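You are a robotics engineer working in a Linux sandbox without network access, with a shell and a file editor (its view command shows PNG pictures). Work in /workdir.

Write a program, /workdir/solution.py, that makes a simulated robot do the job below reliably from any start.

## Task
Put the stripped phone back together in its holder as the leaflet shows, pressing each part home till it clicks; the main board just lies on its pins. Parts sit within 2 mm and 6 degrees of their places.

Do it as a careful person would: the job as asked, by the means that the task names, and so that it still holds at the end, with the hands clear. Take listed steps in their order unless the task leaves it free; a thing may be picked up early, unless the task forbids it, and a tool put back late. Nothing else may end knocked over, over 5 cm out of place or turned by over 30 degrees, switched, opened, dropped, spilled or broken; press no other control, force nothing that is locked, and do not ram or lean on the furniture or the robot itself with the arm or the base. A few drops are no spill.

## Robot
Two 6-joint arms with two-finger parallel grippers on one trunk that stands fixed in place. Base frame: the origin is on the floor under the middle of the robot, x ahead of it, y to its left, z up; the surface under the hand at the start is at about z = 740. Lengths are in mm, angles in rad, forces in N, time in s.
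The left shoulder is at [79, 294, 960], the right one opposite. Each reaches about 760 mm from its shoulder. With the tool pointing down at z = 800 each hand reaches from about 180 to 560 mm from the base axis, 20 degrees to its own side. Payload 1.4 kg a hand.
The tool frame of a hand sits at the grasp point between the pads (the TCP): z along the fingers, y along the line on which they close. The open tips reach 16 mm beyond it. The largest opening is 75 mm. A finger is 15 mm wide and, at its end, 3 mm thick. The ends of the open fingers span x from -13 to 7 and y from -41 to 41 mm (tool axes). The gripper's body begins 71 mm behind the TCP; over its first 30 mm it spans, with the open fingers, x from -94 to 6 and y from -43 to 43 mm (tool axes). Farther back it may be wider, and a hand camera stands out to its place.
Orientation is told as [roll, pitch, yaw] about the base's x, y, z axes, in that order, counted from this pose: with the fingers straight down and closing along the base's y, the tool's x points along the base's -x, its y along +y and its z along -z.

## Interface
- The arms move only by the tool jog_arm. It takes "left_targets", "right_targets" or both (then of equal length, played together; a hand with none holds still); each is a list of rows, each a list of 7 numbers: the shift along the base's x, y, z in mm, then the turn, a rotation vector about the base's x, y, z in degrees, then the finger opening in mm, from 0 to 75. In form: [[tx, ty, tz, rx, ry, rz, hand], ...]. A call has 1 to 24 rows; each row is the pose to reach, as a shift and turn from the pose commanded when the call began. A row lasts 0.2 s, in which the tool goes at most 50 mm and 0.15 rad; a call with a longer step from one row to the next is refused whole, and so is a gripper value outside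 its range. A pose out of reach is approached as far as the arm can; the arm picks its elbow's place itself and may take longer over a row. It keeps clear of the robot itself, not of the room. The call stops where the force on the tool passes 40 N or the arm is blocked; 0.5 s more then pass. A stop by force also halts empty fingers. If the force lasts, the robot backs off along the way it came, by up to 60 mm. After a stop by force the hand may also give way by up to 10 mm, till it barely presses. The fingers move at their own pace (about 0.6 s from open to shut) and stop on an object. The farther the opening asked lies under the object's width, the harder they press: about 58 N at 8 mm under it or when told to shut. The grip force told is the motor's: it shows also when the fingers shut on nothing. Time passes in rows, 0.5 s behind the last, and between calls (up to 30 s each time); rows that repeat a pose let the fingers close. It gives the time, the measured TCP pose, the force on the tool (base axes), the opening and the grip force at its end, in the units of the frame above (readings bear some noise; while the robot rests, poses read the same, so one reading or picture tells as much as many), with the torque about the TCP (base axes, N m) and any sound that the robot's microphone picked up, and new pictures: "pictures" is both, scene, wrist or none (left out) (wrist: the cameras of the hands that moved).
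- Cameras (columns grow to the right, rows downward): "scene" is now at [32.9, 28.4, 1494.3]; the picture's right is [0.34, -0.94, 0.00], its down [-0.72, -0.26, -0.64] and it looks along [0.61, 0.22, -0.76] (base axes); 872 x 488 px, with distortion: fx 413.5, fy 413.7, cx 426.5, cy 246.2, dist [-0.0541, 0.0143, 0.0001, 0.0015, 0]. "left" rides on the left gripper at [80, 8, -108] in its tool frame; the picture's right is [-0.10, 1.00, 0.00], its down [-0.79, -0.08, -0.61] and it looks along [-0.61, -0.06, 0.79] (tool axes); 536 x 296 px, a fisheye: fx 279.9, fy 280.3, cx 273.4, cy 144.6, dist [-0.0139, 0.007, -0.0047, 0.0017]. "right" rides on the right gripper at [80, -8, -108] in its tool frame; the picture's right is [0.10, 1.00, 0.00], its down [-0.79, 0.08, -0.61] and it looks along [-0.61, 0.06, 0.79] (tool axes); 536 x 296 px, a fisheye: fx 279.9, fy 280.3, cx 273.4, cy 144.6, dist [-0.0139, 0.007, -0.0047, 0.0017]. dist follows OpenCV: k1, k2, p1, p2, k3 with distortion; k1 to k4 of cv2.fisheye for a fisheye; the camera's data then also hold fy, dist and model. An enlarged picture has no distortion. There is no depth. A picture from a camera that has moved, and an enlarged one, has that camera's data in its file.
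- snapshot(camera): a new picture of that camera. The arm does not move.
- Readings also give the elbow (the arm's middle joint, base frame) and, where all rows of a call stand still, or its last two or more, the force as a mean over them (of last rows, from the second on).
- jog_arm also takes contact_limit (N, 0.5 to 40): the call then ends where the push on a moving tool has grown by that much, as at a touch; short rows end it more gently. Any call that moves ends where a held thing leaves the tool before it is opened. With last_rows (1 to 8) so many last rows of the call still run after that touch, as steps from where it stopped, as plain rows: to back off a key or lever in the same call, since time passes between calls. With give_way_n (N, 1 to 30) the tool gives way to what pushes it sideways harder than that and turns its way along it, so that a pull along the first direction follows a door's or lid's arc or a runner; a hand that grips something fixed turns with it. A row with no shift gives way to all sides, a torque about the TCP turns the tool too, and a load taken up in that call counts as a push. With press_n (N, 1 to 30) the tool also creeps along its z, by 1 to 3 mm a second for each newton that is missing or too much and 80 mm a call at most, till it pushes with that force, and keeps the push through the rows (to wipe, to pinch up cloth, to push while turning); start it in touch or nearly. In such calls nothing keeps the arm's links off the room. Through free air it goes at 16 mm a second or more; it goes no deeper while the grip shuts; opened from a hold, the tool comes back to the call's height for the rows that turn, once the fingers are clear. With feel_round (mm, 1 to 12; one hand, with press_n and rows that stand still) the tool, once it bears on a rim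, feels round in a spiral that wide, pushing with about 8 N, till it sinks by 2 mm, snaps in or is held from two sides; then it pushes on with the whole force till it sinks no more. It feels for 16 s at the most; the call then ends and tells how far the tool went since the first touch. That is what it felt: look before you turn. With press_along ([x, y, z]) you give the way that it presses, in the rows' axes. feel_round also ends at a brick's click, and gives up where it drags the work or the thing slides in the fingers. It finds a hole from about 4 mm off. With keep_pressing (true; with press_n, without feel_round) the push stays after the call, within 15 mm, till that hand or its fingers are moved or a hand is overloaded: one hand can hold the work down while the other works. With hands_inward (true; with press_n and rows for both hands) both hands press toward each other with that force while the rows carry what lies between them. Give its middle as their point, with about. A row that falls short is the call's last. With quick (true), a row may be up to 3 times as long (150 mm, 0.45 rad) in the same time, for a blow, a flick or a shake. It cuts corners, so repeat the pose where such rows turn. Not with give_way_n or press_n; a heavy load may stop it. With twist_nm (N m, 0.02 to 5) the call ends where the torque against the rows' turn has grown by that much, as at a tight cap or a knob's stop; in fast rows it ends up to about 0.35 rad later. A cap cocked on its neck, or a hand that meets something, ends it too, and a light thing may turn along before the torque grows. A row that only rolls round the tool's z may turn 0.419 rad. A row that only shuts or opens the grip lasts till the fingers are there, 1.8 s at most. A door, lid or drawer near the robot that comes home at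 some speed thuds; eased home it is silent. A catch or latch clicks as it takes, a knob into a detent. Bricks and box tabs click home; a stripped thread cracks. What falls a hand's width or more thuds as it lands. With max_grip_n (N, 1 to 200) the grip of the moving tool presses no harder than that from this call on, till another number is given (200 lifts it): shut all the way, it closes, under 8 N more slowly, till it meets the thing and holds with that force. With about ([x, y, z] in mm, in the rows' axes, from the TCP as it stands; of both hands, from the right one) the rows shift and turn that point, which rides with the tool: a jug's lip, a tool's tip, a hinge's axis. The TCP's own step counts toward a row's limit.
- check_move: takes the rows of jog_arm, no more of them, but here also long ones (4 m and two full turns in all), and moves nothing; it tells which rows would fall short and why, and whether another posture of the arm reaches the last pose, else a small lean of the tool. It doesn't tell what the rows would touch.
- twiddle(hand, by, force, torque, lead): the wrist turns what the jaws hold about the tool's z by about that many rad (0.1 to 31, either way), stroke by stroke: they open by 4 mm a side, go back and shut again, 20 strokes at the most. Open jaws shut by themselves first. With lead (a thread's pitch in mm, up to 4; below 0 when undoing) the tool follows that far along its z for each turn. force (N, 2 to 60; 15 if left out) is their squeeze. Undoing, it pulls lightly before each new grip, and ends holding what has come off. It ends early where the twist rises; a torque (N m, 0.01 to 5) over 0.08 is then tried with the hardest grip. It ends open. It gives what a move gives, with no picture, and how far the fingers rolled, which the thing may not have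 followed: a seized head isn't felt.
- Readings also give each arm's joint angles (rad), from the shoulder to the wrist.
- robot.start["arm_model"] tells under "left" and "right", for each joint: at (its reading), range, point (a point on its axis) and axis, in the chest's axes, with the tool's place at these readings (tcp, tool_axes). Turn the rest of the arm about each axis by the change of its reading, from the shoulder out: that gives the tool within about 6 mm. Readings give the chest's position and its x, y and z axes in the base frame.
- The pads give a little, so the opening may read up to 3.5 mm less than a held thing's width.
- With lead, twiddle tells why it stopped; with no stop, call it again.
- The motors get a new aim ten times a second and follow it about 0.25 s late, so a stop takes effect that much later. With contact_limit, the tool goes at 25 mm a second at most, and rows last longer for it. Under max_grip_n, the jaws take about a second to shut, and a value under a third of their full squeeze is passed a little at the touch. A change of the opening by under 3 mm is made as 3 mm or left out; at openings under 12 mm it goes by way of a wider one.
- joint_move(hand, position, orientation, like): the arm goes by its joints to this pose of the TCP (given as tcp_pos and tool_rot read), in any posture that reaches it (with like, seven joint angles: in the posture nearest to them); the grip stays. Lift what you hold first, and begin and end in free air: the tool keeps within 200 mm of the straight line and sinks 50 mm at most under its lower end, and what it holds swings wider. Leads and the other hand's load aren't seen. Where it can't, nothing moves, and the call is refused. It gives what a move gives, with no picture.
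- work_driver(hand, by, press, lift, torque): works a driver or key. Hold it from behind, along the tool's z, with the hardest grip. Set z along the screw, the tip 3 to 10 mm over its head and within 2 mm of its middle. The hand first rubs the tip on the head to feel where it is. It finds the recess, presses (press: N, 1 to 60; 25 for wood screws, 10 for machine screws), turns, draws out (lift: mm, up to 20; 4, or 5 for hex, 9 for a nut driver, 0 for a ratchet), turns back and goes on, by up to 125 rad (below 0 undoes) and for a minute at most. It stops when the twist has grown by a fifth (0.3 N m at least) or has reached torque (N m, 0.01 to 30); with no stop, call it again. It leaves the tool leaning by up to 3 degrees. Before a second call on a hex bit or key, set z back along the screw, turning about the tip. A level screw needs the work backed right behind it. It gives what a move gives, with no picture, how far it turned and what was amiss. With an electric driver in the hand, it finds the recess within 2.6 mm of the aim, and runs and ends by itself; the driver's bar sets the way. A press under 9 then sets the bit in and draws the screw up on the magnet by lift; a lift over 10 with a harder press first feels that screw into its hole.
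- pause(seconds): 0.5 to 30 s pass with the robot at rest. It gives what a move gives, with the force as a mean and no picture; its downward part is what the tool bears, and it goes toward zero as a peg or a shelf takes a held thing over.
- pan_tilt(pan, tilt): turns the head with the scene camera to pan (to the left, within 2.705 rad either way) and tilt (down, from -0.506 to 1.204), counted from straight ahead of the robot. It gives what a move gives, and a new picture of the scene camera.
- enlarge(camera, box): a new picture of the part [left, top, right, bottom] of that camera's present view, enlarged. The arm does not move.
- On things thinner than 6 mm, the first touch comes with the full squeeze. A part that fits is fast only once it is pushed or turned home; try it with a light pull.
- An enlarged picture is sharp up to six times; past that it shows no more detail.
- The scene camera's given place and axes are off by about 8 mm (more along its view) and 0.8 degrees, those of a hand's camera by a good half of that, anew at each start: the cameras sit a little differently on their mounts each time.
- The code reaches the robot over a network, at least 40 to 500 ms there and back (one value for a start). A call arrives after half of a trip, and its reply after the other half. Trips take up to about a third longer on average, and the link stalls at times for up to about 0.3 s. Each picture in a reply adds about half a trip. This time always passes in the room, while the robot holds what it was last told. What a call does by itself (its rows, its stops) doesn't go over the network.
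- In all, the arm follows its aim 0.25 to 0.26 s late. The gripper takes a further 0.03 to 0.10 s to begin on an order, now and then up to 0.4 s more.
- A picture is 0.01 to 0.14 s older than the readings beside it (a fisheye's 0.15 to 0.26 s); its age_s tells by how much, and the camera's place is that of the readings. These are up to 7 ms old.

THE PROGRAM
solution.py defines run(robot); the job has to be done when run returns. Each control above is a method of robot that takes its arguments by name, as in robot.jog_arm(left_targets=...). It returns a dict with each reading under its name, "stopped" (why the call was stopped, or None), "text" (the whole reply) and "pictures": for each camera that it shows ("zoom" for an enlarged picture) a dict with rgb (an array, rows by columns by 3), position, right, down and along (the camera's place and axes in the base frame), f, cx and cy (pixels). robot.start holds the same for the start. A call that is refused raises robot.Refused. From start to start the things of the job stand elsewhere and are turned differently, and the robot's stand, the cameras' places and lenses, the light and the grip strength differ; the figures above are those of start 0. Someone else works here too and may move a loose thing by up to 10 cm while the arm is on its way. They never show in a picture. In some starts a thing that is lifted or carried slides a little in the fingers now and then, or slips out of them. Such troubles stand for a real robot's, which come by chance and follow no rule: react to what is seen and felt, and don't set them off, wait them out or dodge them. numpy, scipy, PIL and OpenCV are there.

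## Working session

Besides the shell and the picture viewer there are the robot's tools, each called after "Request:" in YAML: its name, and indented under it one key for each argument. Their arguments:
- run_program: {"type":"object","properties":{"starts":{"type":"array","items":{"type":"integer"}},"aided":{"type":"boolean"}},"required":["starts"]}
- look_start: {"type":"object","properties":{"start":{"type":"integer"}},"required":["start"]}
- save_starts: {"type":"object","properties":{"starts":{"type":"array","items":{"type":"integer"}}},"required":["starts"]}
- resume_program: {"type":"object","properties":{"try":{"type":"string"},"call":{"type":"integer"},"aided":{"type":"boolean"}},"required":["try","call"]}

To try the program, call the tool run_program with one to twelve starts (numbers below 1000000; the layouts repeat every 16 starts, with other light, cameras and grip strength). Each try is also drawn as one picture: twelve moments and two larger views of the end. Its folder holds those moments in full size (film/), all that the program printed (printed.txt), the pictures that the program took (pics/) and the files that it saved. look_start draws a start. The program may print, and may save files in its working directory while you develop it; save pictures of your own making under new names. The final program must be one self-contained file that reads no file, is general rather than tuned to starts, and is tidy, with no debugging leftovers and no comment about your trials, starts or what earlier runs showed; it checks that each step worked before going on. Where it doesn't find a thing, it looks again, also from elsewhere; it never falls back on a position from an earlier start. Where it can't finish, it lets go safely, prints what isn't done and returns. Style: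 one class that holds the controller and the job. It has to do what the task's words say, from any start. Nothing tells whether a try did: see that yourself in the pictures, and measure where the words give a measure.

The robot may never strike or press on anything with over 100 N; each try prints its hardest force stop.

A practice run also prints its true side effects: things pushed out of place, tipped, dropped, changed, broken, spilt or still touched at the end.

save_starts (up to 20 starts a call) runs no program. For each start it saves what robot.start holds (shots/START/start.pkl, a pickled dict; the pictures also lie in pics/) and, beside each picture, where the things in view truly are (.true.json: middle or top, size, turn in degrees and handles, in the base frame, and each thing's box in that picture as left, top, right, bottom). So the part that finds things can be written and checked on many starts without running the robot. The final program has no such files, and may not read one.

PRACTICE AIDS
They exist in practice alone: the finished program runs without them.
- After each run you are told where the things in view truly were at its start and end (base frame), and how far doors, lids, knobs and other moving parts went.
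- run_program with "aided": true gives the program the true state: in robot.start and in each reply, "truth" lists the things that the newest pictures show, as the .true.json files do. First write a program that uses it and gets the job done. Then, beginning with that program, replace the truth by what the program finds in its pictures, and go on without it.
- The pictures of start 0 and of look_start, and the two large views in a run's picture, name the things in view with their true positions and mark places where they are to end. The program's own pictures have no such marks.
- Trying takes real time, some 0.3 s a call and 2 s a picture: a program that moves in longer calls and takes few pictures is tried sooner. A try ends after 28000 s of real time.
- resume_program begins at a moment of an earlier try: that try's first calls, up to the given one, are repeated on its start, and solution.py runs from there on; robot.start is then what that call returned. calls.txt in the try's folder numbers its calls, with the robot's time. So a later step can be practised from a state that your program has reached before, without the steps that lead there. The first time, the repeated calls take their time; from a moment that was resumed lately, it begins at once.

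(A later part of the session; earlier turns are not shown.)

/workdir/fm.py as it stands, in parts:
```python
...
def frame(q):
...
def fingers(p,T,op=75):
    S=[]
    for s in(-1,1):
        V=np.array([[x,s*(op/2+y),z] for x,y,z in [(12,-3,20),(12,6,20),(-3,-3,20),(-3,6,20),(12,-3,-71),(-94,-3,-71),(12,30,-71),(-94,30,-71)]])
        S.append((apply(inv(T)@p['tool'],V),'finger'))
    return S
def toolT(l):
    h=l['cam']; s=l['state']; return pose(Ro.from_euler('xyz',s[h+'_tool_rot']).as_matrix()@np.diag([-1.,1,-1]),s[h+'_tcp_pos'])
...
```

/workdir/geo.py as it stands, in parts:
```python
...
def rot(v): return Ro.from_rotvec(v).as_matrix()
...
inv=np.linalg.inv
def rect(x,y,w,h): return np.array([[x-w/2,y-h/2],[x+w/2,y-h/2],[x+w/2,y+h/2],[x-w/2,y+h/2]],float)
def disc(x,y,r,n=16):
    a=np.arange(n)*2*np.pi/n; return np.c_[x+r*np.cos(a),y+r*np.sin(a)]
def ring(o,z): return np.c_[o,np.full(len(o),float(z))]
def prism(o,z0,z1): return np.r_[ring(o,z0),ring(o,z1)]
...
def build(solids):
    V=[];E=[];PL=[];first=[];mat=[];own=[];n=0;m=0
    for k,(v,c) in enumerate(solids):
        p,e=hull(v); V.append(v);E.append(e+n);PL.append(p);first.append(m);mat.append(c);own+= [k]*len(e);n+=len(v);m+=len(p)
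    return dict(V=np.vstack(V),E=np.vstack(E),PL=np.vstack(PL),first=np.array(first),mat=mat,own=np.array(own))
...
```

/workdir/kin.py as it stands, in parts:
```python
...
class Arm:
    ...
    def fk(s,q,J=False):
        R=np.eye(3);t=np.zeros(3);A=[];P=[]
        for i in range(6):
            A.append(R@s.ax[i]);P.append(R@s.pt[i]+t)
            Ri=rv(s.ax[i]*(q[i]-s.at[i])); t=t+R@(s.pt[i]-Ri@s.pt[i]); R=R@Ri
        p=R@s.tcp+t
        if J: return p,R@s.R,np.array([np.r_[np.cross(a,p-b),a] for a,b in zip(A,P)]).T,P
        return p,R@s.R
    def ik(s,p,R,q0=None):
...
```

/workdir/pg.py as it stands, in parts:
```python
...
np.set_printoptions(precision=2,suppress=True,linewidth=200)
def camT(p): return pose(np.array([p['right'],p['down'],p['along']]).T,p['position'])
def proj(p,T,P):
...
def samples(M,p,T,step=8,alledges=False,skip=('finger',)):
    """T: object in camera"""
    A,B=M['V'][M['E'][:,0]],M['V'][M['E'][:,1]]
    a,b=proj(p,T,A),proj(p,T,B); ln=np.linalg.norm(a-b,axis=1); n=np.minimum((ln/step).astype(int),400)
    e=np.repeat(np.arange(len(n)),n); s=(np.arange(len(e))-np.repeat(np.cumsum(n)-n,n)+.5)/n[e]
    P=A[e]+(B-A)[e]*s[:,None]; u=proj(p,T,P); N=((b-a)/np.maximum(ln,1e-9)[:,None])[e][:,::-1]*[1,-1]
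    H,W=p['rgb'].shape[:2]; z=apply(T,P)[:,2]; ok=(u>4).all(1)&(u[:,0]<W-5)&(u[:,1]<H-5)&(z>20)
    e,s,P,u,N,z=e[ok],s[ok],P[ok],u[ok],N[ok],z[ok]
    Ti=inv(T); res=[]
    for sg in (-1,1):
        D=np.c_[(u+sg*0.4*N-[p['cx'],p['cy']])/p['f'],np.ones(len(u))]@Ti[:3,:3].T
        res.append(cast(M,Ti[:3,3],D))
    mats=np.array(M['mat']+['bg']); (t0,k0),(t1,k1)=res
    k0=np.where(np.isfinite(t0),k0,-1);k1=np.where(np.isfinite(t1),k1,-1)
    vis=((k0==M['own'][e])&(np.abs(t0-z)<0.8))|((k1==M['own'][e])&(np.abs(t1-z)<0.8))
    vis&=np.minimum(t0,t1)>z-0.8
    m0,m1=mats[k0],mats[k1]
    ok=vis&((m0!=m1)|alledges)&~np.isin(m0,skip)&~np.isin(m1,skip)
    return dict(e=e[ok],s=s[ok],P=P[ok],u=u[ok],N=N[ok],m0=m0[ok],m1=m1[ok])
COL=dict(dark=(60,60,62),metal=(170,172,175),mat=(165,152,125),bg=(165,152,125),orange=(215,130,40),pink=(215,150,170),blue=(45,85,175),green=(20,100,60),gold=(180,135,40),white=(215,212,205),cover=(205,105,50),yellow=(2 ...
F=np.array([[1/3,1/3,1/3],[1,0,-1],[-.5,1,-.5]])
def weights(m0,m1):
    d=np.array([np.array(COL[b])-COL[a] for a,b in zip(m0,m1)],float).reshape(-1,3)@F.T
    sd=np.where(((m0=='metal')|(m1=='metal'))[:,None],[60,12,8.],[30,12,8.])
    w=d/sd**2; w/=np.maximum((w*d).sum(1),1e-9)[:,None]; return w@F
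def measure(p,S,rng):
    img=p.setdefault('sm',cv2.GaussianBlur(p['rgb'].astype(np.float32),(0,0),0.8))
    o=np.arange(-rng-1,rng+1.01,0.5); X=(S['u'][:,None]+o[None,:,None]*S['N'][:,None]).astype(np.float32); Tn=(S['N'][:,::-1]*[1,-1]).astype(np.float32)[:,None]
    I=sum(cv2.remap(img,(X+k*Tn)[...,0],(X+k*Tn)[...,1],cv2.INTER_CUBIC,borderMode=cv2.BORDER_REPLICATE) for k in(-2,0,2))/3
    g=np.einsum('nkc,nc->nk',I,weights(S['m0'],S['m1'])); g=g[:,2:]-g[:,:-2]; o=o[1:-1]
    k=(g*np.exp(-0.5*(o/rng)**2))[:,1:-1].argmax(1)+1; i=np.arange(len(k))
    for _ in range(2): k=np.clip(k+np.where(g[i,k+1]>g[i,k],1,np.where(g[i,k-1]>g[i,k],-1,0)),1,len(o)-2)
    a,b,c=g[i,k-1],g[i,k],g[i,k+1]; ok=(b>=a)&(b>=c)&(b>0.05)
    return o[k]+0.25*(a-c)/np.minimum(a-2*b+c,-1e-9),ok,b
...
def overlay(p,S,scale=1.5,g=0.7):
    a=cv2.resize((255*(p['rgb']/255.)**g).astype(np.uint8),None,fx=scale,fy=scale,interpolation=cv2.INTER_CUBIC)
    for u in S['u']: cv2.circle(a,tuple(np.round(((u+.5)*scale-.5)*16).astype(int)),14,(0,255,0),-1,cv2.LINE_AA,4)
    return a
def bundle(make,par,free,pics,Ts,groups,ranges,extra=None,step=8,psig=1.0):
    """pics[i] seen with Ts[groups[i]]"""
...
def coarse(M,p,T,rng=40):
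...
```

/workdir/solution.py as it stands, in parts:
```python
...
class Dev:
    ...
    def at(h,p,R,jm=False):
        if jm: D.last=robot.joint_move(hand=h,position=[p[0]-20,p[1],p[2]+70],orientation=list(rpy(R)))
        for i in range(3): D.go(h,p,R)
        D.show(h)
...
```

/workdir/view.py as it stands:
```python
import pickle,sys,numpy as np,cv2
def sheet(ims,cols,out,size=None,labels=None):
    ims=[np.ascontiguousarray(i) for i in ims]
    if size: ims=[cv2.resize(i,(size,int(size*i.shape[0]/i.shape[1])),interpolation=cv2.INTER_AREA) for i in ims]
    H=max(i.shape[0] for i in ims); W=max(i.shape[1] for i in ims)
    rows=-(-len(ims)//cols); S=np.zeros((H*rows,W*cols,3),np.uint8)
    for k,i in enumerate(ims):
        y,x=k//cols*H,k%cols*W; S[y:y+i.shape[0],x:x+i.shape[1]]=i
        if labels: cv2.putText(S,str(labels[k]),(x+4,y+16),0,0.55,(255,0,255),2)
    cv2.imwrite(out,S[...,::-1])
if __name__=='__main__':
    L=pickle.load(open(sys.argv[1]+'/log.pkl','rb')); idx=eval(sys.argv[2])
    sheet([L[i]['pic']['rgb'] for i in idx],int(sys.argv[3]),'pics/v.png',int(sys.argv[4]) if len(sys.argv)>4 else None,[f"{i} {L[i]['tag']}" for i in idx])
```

View /workdir/pics/v.png

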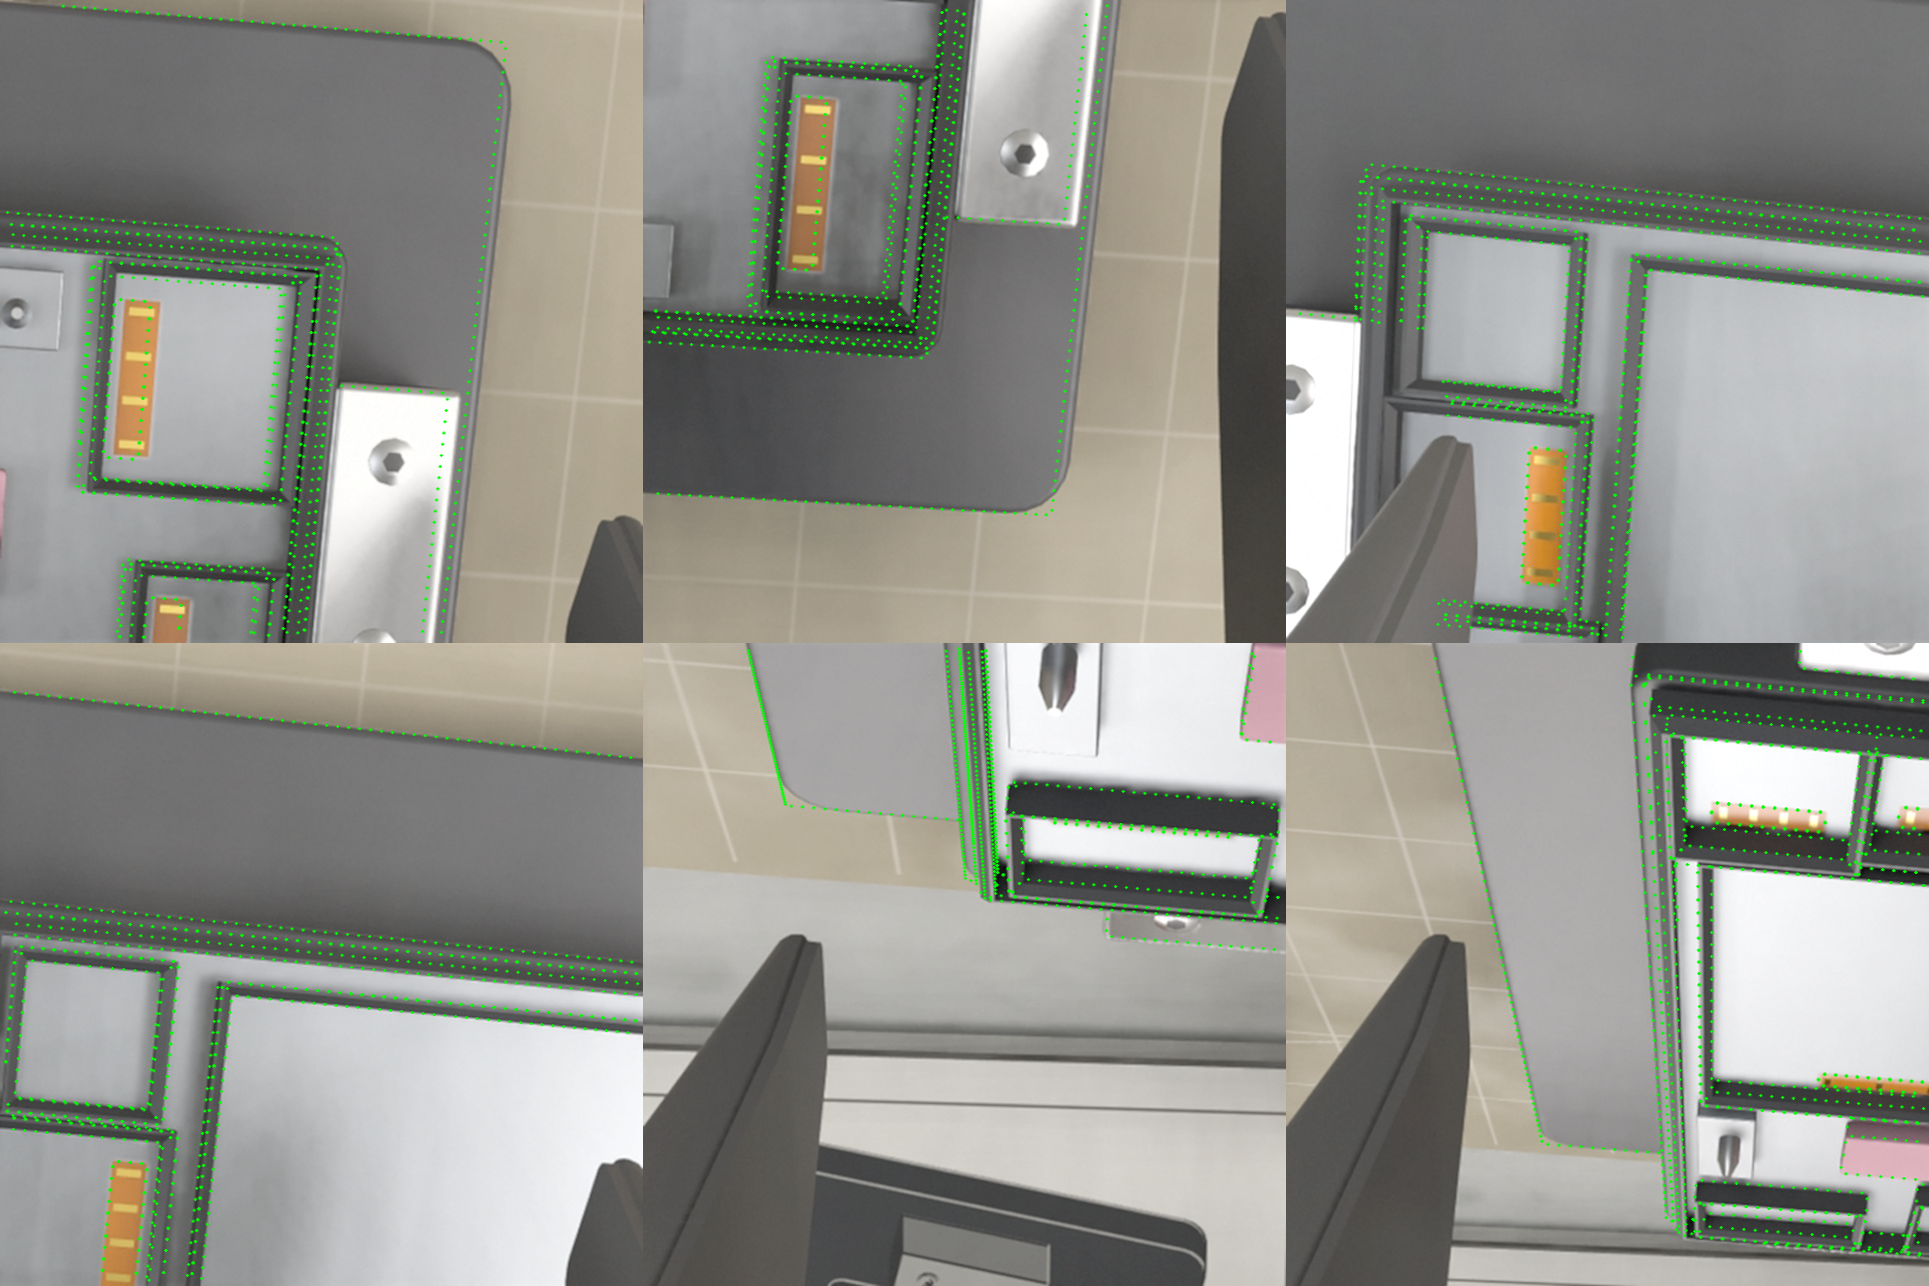

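```bash
cd /workdir; python3 - <<'EOF'
s=open('pg.py').read()
s=s.replace("g=np.einsum('nkc,nc->nk',I,weights(S['m0'],S['m1'])); g=g[:,2:]-g[:,:-2]; o=o[1:-1]",
"w=weights(S['m0'],S['m1']); free=~w.any(1)|(S['m0']=='steel')|(S['m1']=='steel'); w[free]=1/150; g=np.einsum('nkc,nc->nk',I,w); g=g[:,2:]-g[:,:-2]; o=o[1:-1]; g[free]=np.abs(g[free])")
s=s.replace("gray=(90,90,95))","gray=(90,90,95),steel=(170,172,175))")
open('pg.py','w').write(s)
EOF
cat > fm3.py <<'EOF'
from fm import *
import fm
L=pickle.load(open('runs/005_start0/log.pkl','rb'))
par,Ts=pickle.load(open('fm1.pkl','rb')); wide=[0,5,10,24,29]
for l in L: l['pic']['tool']=inv(camT(l['pic']))@toolT(l)
par.update(camx=-15,camy=52,camw=18.6,camh=16.6,earx=13,eary=54.5,earw=20.6,earh=11.6,batx=0,baty=-13,batw=44.8,bath=52.8,motx=-17.5,moty=-52,motw=12.6,moth=12.6,portx=0,porty=-52,portw=16.6,porth=15.6,spkx=17.5,spky=-51,spkw=14.6,spkh=17.6,pinkx=0,pinky=29,pinkw=12,pinkh=12,scamy=46.5,scamw=14,seary=51.5,searw=16,sbaty=10.8,sporty=-47,sspky=-45,cy0=64.4,cy1=76.4,wt=1.2,wc=.9,rh=3,rl=124,
 blx=20,bly=30,blw=6,blh=19,blz=2,p1x=-20,p1y=35,p2x=20,p2y=26,pr=1.3,pz1=5.5,pz2=8,pr2=.4)
def frame2(q):
    S=frame(q); z=q['zf']
    for s in(-1,1): S.append((prism(rect(s*q['blx'],q['bly'],q['blw'],q['blh']),z,z+q['blz']),'steel'))
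    for k in '12':
        x,y=q['p'+k+'x'],q['p'+k+'y']; S.append((np.r_[prism(disc(x,y,q['pr']),z+q['blz'],z+q['pz1']),ring(disc(x,y,q['pr2']),z+q['pz2'])],'gray'))
    return S
pics=[L[i]['pic'] for i in wide]
for k,p in enumerate(pics): Ts[k]=coarse(build(frame(par)+fingers(p,Ts[k])),p,Ts[k],8)
par,Ts=bundle(frame,par,[],pics,Ts,range(5),[4,3,3],fingers,step=5)
allp=[];grp=[]
for g,i in enumerate(wide):
    for k in range(5):
        p=L[i+k]['pic']; p['off']=inv(camT(p))@camT(L[i]['pic']); allp.append(p); grp.append(g)
par,Ts=bundle(frame2,par,['zb','zf','zc','cw','cy0','cy1','rw','rl','wh','bh','rh','blx','bly','blw','blh','blz','p1x','p1y','p2x','p2y','pz1','pz2','pinkz'],allp,Ts,grp,[10,8,8,6,4],fingers)
free=[k for k in par if k not in ['bw','bl','zbody','rt','rc','rch','wv','bv','wc','pr2']]
par,Ts=bundle(frame2,par,free,allp,Ts,grp,[6,4,3,3],fingers)
pickle.dump((par,Ts),open('fm2.pkl','wb'))
ims=[]
for k in [1,2,3,6,18,19]:
    p=allp[k]; T=p['off']@Ts[grp[k]]; ims.append(overlay(p,samples(build(frame2(par)+fingers(p,T)),p,T,9,True),1.2))
sheet(ims,3,'pics/v.png')
for T,i in zip(Ts,wide):
    W=camT(L[i]['pic'])@T; print(W[:3,3],np.degrees(Ro.from_matrix(W[:3,:3]@rot([0,0,np.pi/2])).as_rotvec()))
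EOF
time python3 fm3.py
```

```text
rng 4 n 3660 med 0.328
rng 3 n 3642 med 0.31
rng 3 n 3639 med 0.302

rng 10 n 9948 med 0.45
rng 8 n 10583 med 0.47
rng 8 n 10639 med 0.502
rng 6 n 10507 med 0.455
rng 4 n 10020 med 0.395
zb=11.49(0.04), zf=28.76(0.03), zc=26.79(0.03), cw=31.48(0.03), cy0=64.38(0.02), cy1=76.04(0.02), rw=51.99(0.01), rl=124.41(0.03), wh=2.95(0.01), bh=2.86(0.01), rh=2.68(0.02), blx=20.88(0.01), bly=29.35(0.02), blw=6.39(0.02), blh=19.24(0.03), blz=2.26(0.03), p1x=-20.24(0.08), p1y=35.15(0.31), p2x=20.18(0.03), p2y=25.85(0.31), pz1=5.38(0.22), pz2=7.58(0.22), pinkz=2.16(0.02)
rng 6 n 10536 med 0.35
rng 4 n 10246 med 0.311
rng 3 n 9782 med 0.276
rng 3 n 9738 med 0.274
zb=11.01(0.06), zf=28.28(0.04), zc=25.70(0.11), cw=31.59(0.04), cy0=64.38(1.00), cy1=75.79(0.02), rw=52.01(0.02), rl=123.66(0.03), rh=2.90(0.02), wh=3.04(0.01), wt=1.17(0.01), bh=2.81(0.01), camx=-14.80(0.02), camy=51.89(0.02), camw=18.09(0.03), camh=16.42(0.03), earx=13.12(0.01), eary=54.36(0.02), earw=20.67(0.03), earh=11.43(0.03), batx=0.01(0.01), baty=-12.40(0.01), batw=44.89(0.01), bath=52.80(0.02), motx=-17.53(0.01), moty=-51.66(0.02), motw=12.61(0.02), moth=12.63(0.02), portx=0.00(0.01), porty=-51.63(0.02), portw=16.70(0.02), porth=15.57(0.02), spkx=17.57(0.01), spky=-50.65(0.02), spkw=14.66(0.02), spkh=17.56(0.03), pinkx=0.01(0.01), pinky=28.85(0.03), pinkw=11.93(0.02), pinkh=12.10(0.04), pinkz=2.31(0.03), scamy=46.33(0.02), scamw=14.27(0.09), seary=51.28(0.02), searw=16.12(0.06), sbaty=11.31(0.02), sbatw=20.22(0.04), sporty=-46.52(0.02), sportw=12.15(0.03), sspky=-44.54(0.02), sspkw=10.13(0.04), sh=3.26(0.01), blx=20.91(0.01), bly=29.37(0.02), blw=6.19(0.02), blh=19.09(0.04), blz=2.41(0.03), p1x=-20.20(0.09), p1y=35.18(0.32), p2x=20.19(0.03), p2y=25.91(0.32), pr=1.34(0.02), pz1=5.39(0.23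), pz2=7.64(0.23)
[534.14 -21.66 746.17] [ 1.03 -1.2   0.7 ]
[534.23 -22.21 747.19] [ 0.93 -0.2  -0.19]
[535.26 -23.53 746.34] [ 0.83 -0.58 -0.33]
[531.87 -16.6  749.1 ] [ 0.04  0.46 -0.41]
[533.23 -17.23 748.57] [-0.08  0.43 -0.45]
real	0m10.350s
user	0m19.803s
sys	0m0.434s
```

View /workdir/pics/v.png

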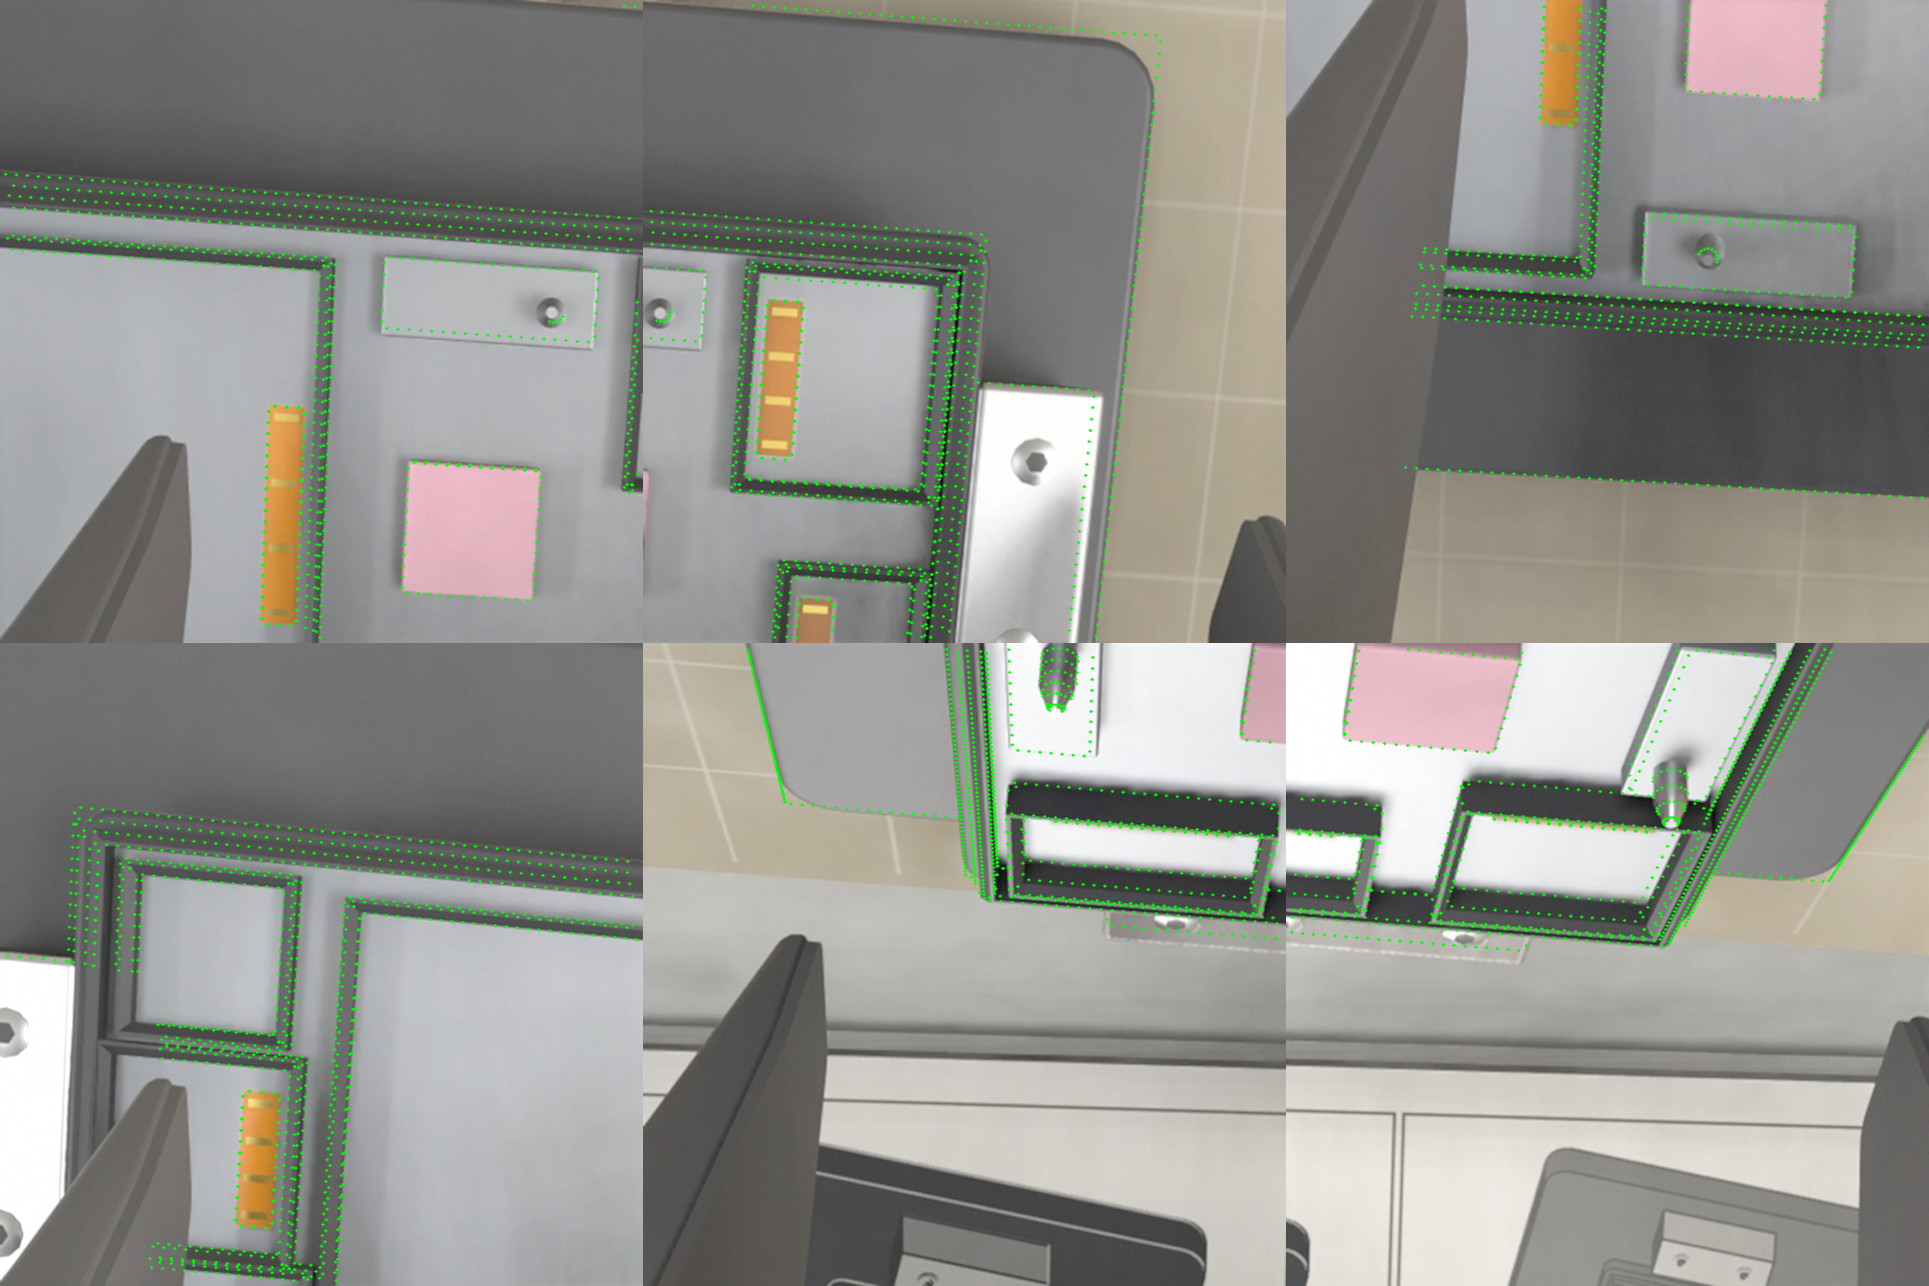

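```bash
cd /workdir; python3 - <<'EOF'
s=open('pg.py').read()
s=s.replace("ok=vis&((m0!=m1)|alledges)","ok=vis&(((m0!=m1)&FILTER[0](m0,m1,P,np.minimum(np.abs(t0-t1),99),Ti[:3,3]))|alledges)")
s=s.replace("def camT","FILTER=[lambda m0,m1,P,dz,o:True]\ndef camT")
open('pg.py','w').write(s)
EOF
cat > fm4.py <<'EOF'
from fm import *
import pg
L=pickle.load(open('runs/005_start0/log.pkl','rb'))
par,_=pickle.load(open('fm2.pkl','rb')); _,Ts=pickle.load(open('fm1.pkl','rb')); wide=[0,5,10,24,29]
for l in L: l['pic']['tool']=inv(camT(l['pic']))@toolT(l)
exec(open('fm3.py').read().split("def frame2")[1].split("pics=")[0].join(["def frame2",""]))
par.update(camx=-15,camy=52,camw=18.6,camh=16.6,earx=13,eary=54.5,earw=20.6,earh=11.6,baty=-13,moty=-52,porty=-52,spky=-51,scamy=46.5,seary=51.5,sbaty=10.8,sporty=-47,sspky=-45,pinky=29,blx=20.5,blw=7,zf=29,zb=12,zc=27,cy1=76.3,cy0=64.3,cw=32,rl=124,rh=3)
allp=[];grp=[]
for g,i in enumerate(wide):
    for k in range(5):
        p=L[i+k]['pic']; p['off']=inv(camT(p))@camT(L[i]['pic']); allp.append(p); grp.append(g)
def has(m0,m1,*n): return np.isin(m0,n)|np.isin(m1,n)
def steep(P,o): d=o-P; return d[:,2]/np.linalg.norm(d,axis=1)>0.9
def junction(m0,m1,P,dz,o): return (dz<0.5)&~has(m0,m1,'orange')&~steep(P,o)&((np.abs(P[:,2]-par['zf'])<0.45)|(P[:,2]<0.1)|(has(m0,m1,'metal')&(P[:,2]<14)))
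pg.FILTER[0]=lambda m0,m1,P,dz,o:(has(m0,m1,'orange','pink')|(has(m0,m1,'bg')&(P[:,2]<13))|(has(m0,m1,'metal')&(np.abs(P[:,1])>66)))&~junction(m0,m1,P,dz,o)
p2,Ts=bundle(frame2,par,['zb','zf','zc','cw','cy1','pinky','pinkz','scamy','seary','sbaty','sporty','sspky','sh'],allp,Ts,grp,[14,14,10,8,6,4,4,3],fingers); par.update(p2)
pg.FILTER[0]=lambda m0,m1,P,dz,o:~junction(m0,m1,P,dz,o)
free=[k for k in par if k not in ['bw','bl','zbody','rt','rc','rch','wv','bv','wc','pr2']]
p2,Ts=bundle(frame2,par,free,allp,Ts,grp,[5,4,3,3,3],fingers); par.update(p2)
pickle.dump((par,Ts),open('fm3.pkl','wb'))
for T,i in zip(Ts,wide):
    W=camT(L[i]['pic'])@T; print(W[:3,3],np.degrees(Ro.from_matrix(W[:3,:3]@rot([0,0,np.pi/2])).as_rotvec()))
ims=[]
for k,(x,y) in [(2,(50,170)),(19,(100,0)),(6,(40,110)),(24,(170,0))]:
    p=allp[k]; T=p['off']@Ts[grp[k]]; ims.append(overlay(p,samples(build(frame2(par)+fingers(p,T)),p,T,9,True),2.2,.6)[int(y*2.2):int(y*2.2)+660,int(x*2.2):int(x*2.2)+660])
sheet(ims,2,'pics/v.png')
EOF
time python3 fm4.py
```

```text
rng 14 n 3947 med 0.384
rng 14 n 3997 med 0.378
rng 10 n 3988 med 0.364
rng 8 n 3968 med 0.35
rng 6 n 3957 med 0.332
rng 4 n 3855 med 0.288
rng 4 n 3744 med 0.283
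rng 3 n 3640 med 0.265
zb=11.09(0.11), zf=28.66(0.06), zc=26.61(0.13), cw=31.49(0.04), cy1=76.16(0.03), pinky=28.19(0.04), pinkz=2.25(0.03), scamy=45.72(0.04), seary=50.74(0.03), sbaty=10.66(0.02), sporty=-47.05(0.03), sspky=-45.05(0.03), sh=3.25(0.01)
rng 5 n 8645 med 0.305
rng 4 n 8795 med 0.296
rng 3 n 8762 med 0.275
rng 3 n 8739 med 0.274
rng 3 n 8746 med 0.275
zb=11.30(0.07), zf=28.70(0.04), zc=26.81(0.04), cw=31.44(0.04), cy0=64.40(0.02), cy1=76.14(0.02), rw=51.91(0.02), rl=124.51(0.04), rh=2.32(0.03), wh=3.00(0.02), wt=1.16(0.01), bh=2.81(0.01), camx=-14.89(0.02), camy=51.46(0.03), camw=18.20(0.03), camh=16.53(0.03), earx=13.09(0.01), eary=54.45(0.02), earw=20.72(0.03), earh=11.41(0.03), batx=-0.02(0.01), baty=-12.87(0.01), batw=44.87(0.02), bath=52.76(0.02), motx=-17.55(0.02), moty=-52.10(0.02), motw=12.59(0.02), moth=12.63(0.02), portx=-0.05(0.01), porty=-52.04(0.02), portw=16.68(0.02), porth=15.53(0.03), spkx=17.49(0.01), spky=-51.03(0.02), spkw=14.64(0.02), spkh=17.49(0.04), pinkx=-0.03(0.01), pinky=28.35(0.03), pinkw=11.93(0.03), pinkh=12.10(0.04), pinkz=2.30(0.03), scamy=45.86(0.02), scamw=14.34(0.09), seary=50.87(0.02), searw=16.17(0.06), sbaty=10.82(0.02), sbatw=20.20(0.04), sporty=-46.95(0.02), sportw=12.13(0.03), sspky=-44.97(0.02), sspkw=10.12(0.04), sh=3.25(0.01), blx=20.56(0.01), bly=29.10(0.02), blw=6.92(0.02), blh=18.66(0.04), blz=2.36(0.03), p1x=-20.24(0.09), p1y=34.74(0.33), p2x=20.14(0.03), p2y=25.59(0.32), pr=1.34(0.02), pz1=5.32(0.23), pz2=7.54(0.23)
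[534.31 -21.81 745.73] [ 0.83 -0.57  0.64]
[534.64 -22.2  746.9 ] [ 0.98 -0.07 -0.2 ]
[535.22 -23.53 745.58] [ 0.89  0.29 -0.36]
[532.3  -16.61 748.74] [ 0.1   0.43 -0.41]
[533.53 -17.25 748.23] [-0.01  0.44 -0.44]
real	0m12.830s
user	0m24.490s
sys	0m0.636s
```

View /workdir/pics/v.png

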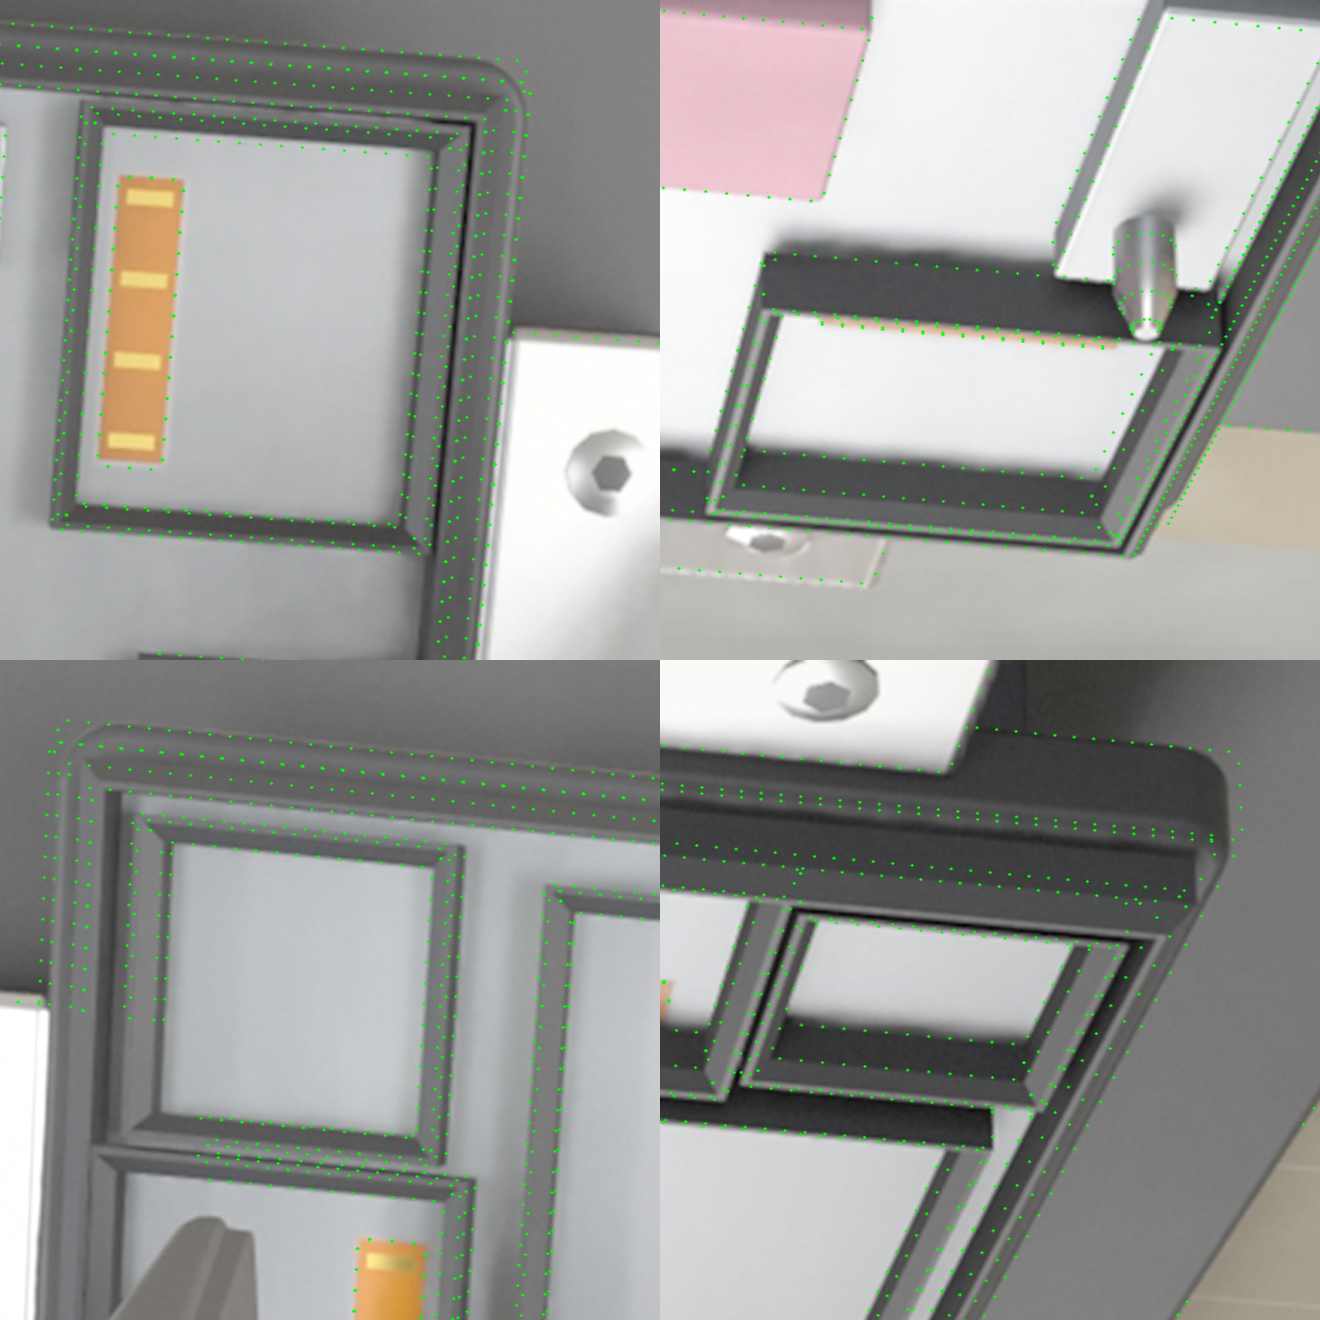

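```bash
cd /workdir; cat > devlib.py <<'EOF'
import numpy as np, pickle, time
from scipy.spatial.transform import Rotation as Ro
np.set_printoptions(precision=2,suppress=True,linewidth=200)
R0=np.diag([-1.,1,-1])
def rv(v): return Ro.from_rotvec(v).as_matrix()
def lg(R): return Ro.from_matrix(R).as_rotvec()
def tool(yaw,lean): return rv([0,0,np.radians(yaw)])@rv([0,-np.radians(lean),0])@R0
def rpy(R): return Ro.from_matrix(R@R0.T).as_euler('xyz')
EOF
sed -n '/^class Arm/,/^def tool/p' kin.py | head -n -1 >> devlib.py
cat >> devlib.py <<'EOF'
class Dev:
    def __init__(s,robot):
        s.r=robot; s.last=robot.start; s.op={h:robot.start[h+'_opening'] for h in ('left','right')}; s.log=[]; s.npic=0
        s.A={h:Arm(robot.start['arm_model'][h]) for h in s.op}; s.qc={h:s.A[h].at.copy() for h in s.op}
    def pose(s,h):
        return np.array(s.last[h+'_tcp_pos']),Ro.from_euler('xyz',s.last[h+'_tool_rot']).as_matrix()@R0
    def q(s,h): return s.A[h].ik(*s.pose(h),s.qc[h])[0]
    def note(s,h,tag,**kw):
        s.log.append(dict(h=h,tag=tag,qc=s.qc[h].copy(),q=s.q(h),state={k:v for k,v in s.last.items() if k not in('pictures','arm_model','text')},**kw))
    def play(s,h,qs,op=None,**kw):
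        op=s.op[h] if op is None else op; s.op[h]=op
        for i in range(0,len(qs),24):
            p0,R1=s.A[h].fk(s.qc[h]); rows=[]
            for q in qs[i:i+24]:
                p,R=s.A[h].fk(q); rows.append([float(v) for v in np.r_[p-p0,np.degrees(lg(R@R1.T)),op]])
            s.last=s.r.jog_arm(**{h+'_targets':rows},**kw); s.qc[h]=q.copy()
            if s.last['stopped']: print('STOP',s.last['stopped'])
    def go(s,h,p,R,op=None,hold=1):
        q,e=s.A[h].ik(np.array(p,float),R,s.A[h].at); assert e<1 and q[2]>0.45,(p,q,e)
        q0=s.qc[h]; n=int(max(1,np.ceil(np.abs(q-q0).max()/0.06),np.ceil(np.linalg.norm(s.A[h].fk(q0)[0]-p)/25)))
        s.play(h,[q0+(q-q0)*k/n for k in range(1,n+1)]+[q]*hold,op)
    def zoom(s,cam,box,tag='',h=None):
        r=s.r.enlarge(camera=cam,box=[int(round(b)) for b in box]); z=r['pictures']['zoom']
        s.note(h or cam,tag,cam=cam,n=s.npic,truth=r.get('truth')); s.npic+=1
        return z
    def save(s): pickle.dump(s.log,open('log.pkl','wb'))
EOF
cat > e3.py <<'EOF'
def run(robot):
    D=Dev(robot); h='right'
    D.go('left',[300,330,960],tool(0,0))
    D.go(h,[450,-120,920],tool(-90,-28))
    W=[163,20,383,240]
    for p,y,l in [((540,-25,835),-90,-30),((500,-25,835),-90,-30),((470,-25,835),-90,-28),((500,5,845),-80,-20),((520,-60,850),-90,-45),((490,-25,850),-60,0),((490,-25,860),0,20),((540,-25,850),0,30),((500,-25,830),0,20),((470,-25,850),60,20),((500,-15,840),90,25),((470,-25,870),0,10),((450,-25,850),-90,-20)]:
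        try: D.go(h,p,tool(y,l),hold=3)
        except AssertionError as e: print('skip',e); continue
        D.zoom(h,W,'geo'); D.play(h,[D.qc[h]]*2,2); D.zoom(h,W,'geo'); D.play(h,[D.qc[h]]*2,75)
    D.go(h,(510,-25,840),tool(-90,-28),hold=3)
    for j,d in enumerate([.001,.001,.0015,.003,.003,.004]):
        k=0
        for sg,n in [(1,14),(-1,28),(1,24)]:
            for i in range(n):
                q=D.qc[h].copy(); q[j]+=sg*d; D.play(h,[q]); k+=1
                if k%3==0: D.zoom(h,[193,50,353,210],f'j{j}')
                else: D.note(h,f'j{j}')
        q=D.qc[h].copy(); q[j]-=10*d; D.play(h,[q])
    D.save()
EOF
cat devlib.py e3.py > solution.py
```

```text
(no output)
```

Request:
run_program:
  starts: [0,3]
  aided: true

```text
start 0: the program ran to its end; ended at 444 s after 605 calls; force stops 0; side effects: none; picture: runs/006_start0/film.png
truly, at the start (base frame, mm): main board middle [464.0, 155.0, 756.0], turned -80.0 degrees; processor shield middle [535.0, 80.0, 756.0], turned -58.0 degrees; camera unit middle [595.0, 80.0, 758.0], turned -108.0 degrees; earpiece unit middle [600.0, -130.0, 757.0], turned -78.0 degrees; charging port unit middle [540.0, -133.0, 757.0], turned -160.0 degrees; loudspeaker unit middle [480.0, -130.0, 757.0], turned -65.0 degrees; vibration motor middle [475.0, 80.0, 757.0], turned -90.0 degrees; slim battery middle [560.0, -210.0, 757.0], turned -106.0 degrees; back cover middle [578.0, 165.0, 751.0], turned -90.0 degrees; clamped phone frame middle [530.0, -25.0, 765.0], turned -90.0 degrees; beige job board middle [530.0, -25.0, 748.0], turned -90.0 degrees
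truly, at the end (base frame, mm): main board middle [464.0, 155.0, 756.0], turned -80.0 degrees; processor shield middle [535.0, 80.0, 756.0], turned -58.0 degrees; camera unit middle [595.0, 80.0, 758.0], turned -108.0 degrees; earpiece unit middle [600.0, -130.0, 757.0], turned -78.0 degrees; charging port unit middle [540.0, -133.0, 757.0], turned -160.0 degrees; loudspeaker unit middle [480.0, -130.0, 757.0], turned -65.0 degrees; vibration motor middle [475.0, 80.0, 757.0], turned -90.0 degrees; slim battery middle [560.0, -210.0, 757.0], turned -106.0 degrees; back cover middle [578.0, 165.0, 751.0], turned -90.0 degrees; clamped phone frame middle [530.0, -25.0, 765.0], turned -90.0 degrees; beige job board middle [530.0, -25.0, 748.0], turned -90.0 degrees; rugged phone leaflet middle [797.0, -45.0, 873.0], turned -84.0 degrees

start 3: the program ran to its end; ended at 427 s after 605 calls; force stops 0; side effects: none; picture: runs/006_start3/film.png
truly, at the start (base frame, mm): main board middle [464.0, 155.0, 756.0], turned -80.0 degrees; processor shield middle [535.0, 80.0, 756.0], turned -58.0 degrees; camera unit middle [595.0, 80.0, 758.0], turned -108.0 degrees; earpiece unit middle [600.0, -130.0, 757.0], turned -78.0 degrees; charging port unit middle [540.0, -133.0, 757.0], turned -160.0 degrees; loudspeaker unit middle [480.0, -130.0, 757.0], turned -65.0 degrees; vibration motor middle [475.0, 80.0, 757.0], turned -90.0 degrees; slim battery middle [560.0, -210.0, 757.0], turned -106.0 degrees; back cover middle [578.0, 165.0, 751.0], turned -90.0 degrees; clamped phone frame middle [530.0, -25.0, 765.0], turned -90.0 degrees; beige job board middle [530.0, -25.0, 748.0], turned -90.0 degrees
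truly, at the end (base frame, mm): main board middle [464.0, 155.0, 756.0], turned -80.0 degrees; processor shield middle [535.0, 80.0, 756.0], turned -58.0 degrees; camera unit middle [595.0, 80.0, 758.0], turned -108.0 degrees; charging port unit middle [540.0, -133.0, 757.0], turned -160.0 degrees; loudspeaker unit middle [480.0, -130.0, 757.0], turned -65.0 degrees; vibration motor middle [475.0, 80.0, 757.0], turned -90.0 degrees; slim battery middle [560.0, -210.0, 757.0], turned -106.0 degrees; back cover middle [578.0, 165.0, 751.0], turned -90.0 degrees; clamped phone frame middle [530.0, -25.0, 765.0], turned -90.0 degrees; beige job board middle [530.0, -25.0, 748.0], turned -90.0 degrees; rugged phone leaflet middle [773.0, -118.0, 873.0], turned -92.0 degrees
```

```bash
cd /workdir; ls runs; du -sh runs/*; df -h . | tail -1
```

```text
002_start0
003_start14
004_start0
005_start0
006_start0
006_start3
11M	runs/002_start0
940K	runs/003_start14
15M	runs/004_start0
80M	runs/005_start0
53M	runs/006_start0
60M	runs/006_start3
/dev/vda        252G  1.6G   80G   2% /
```

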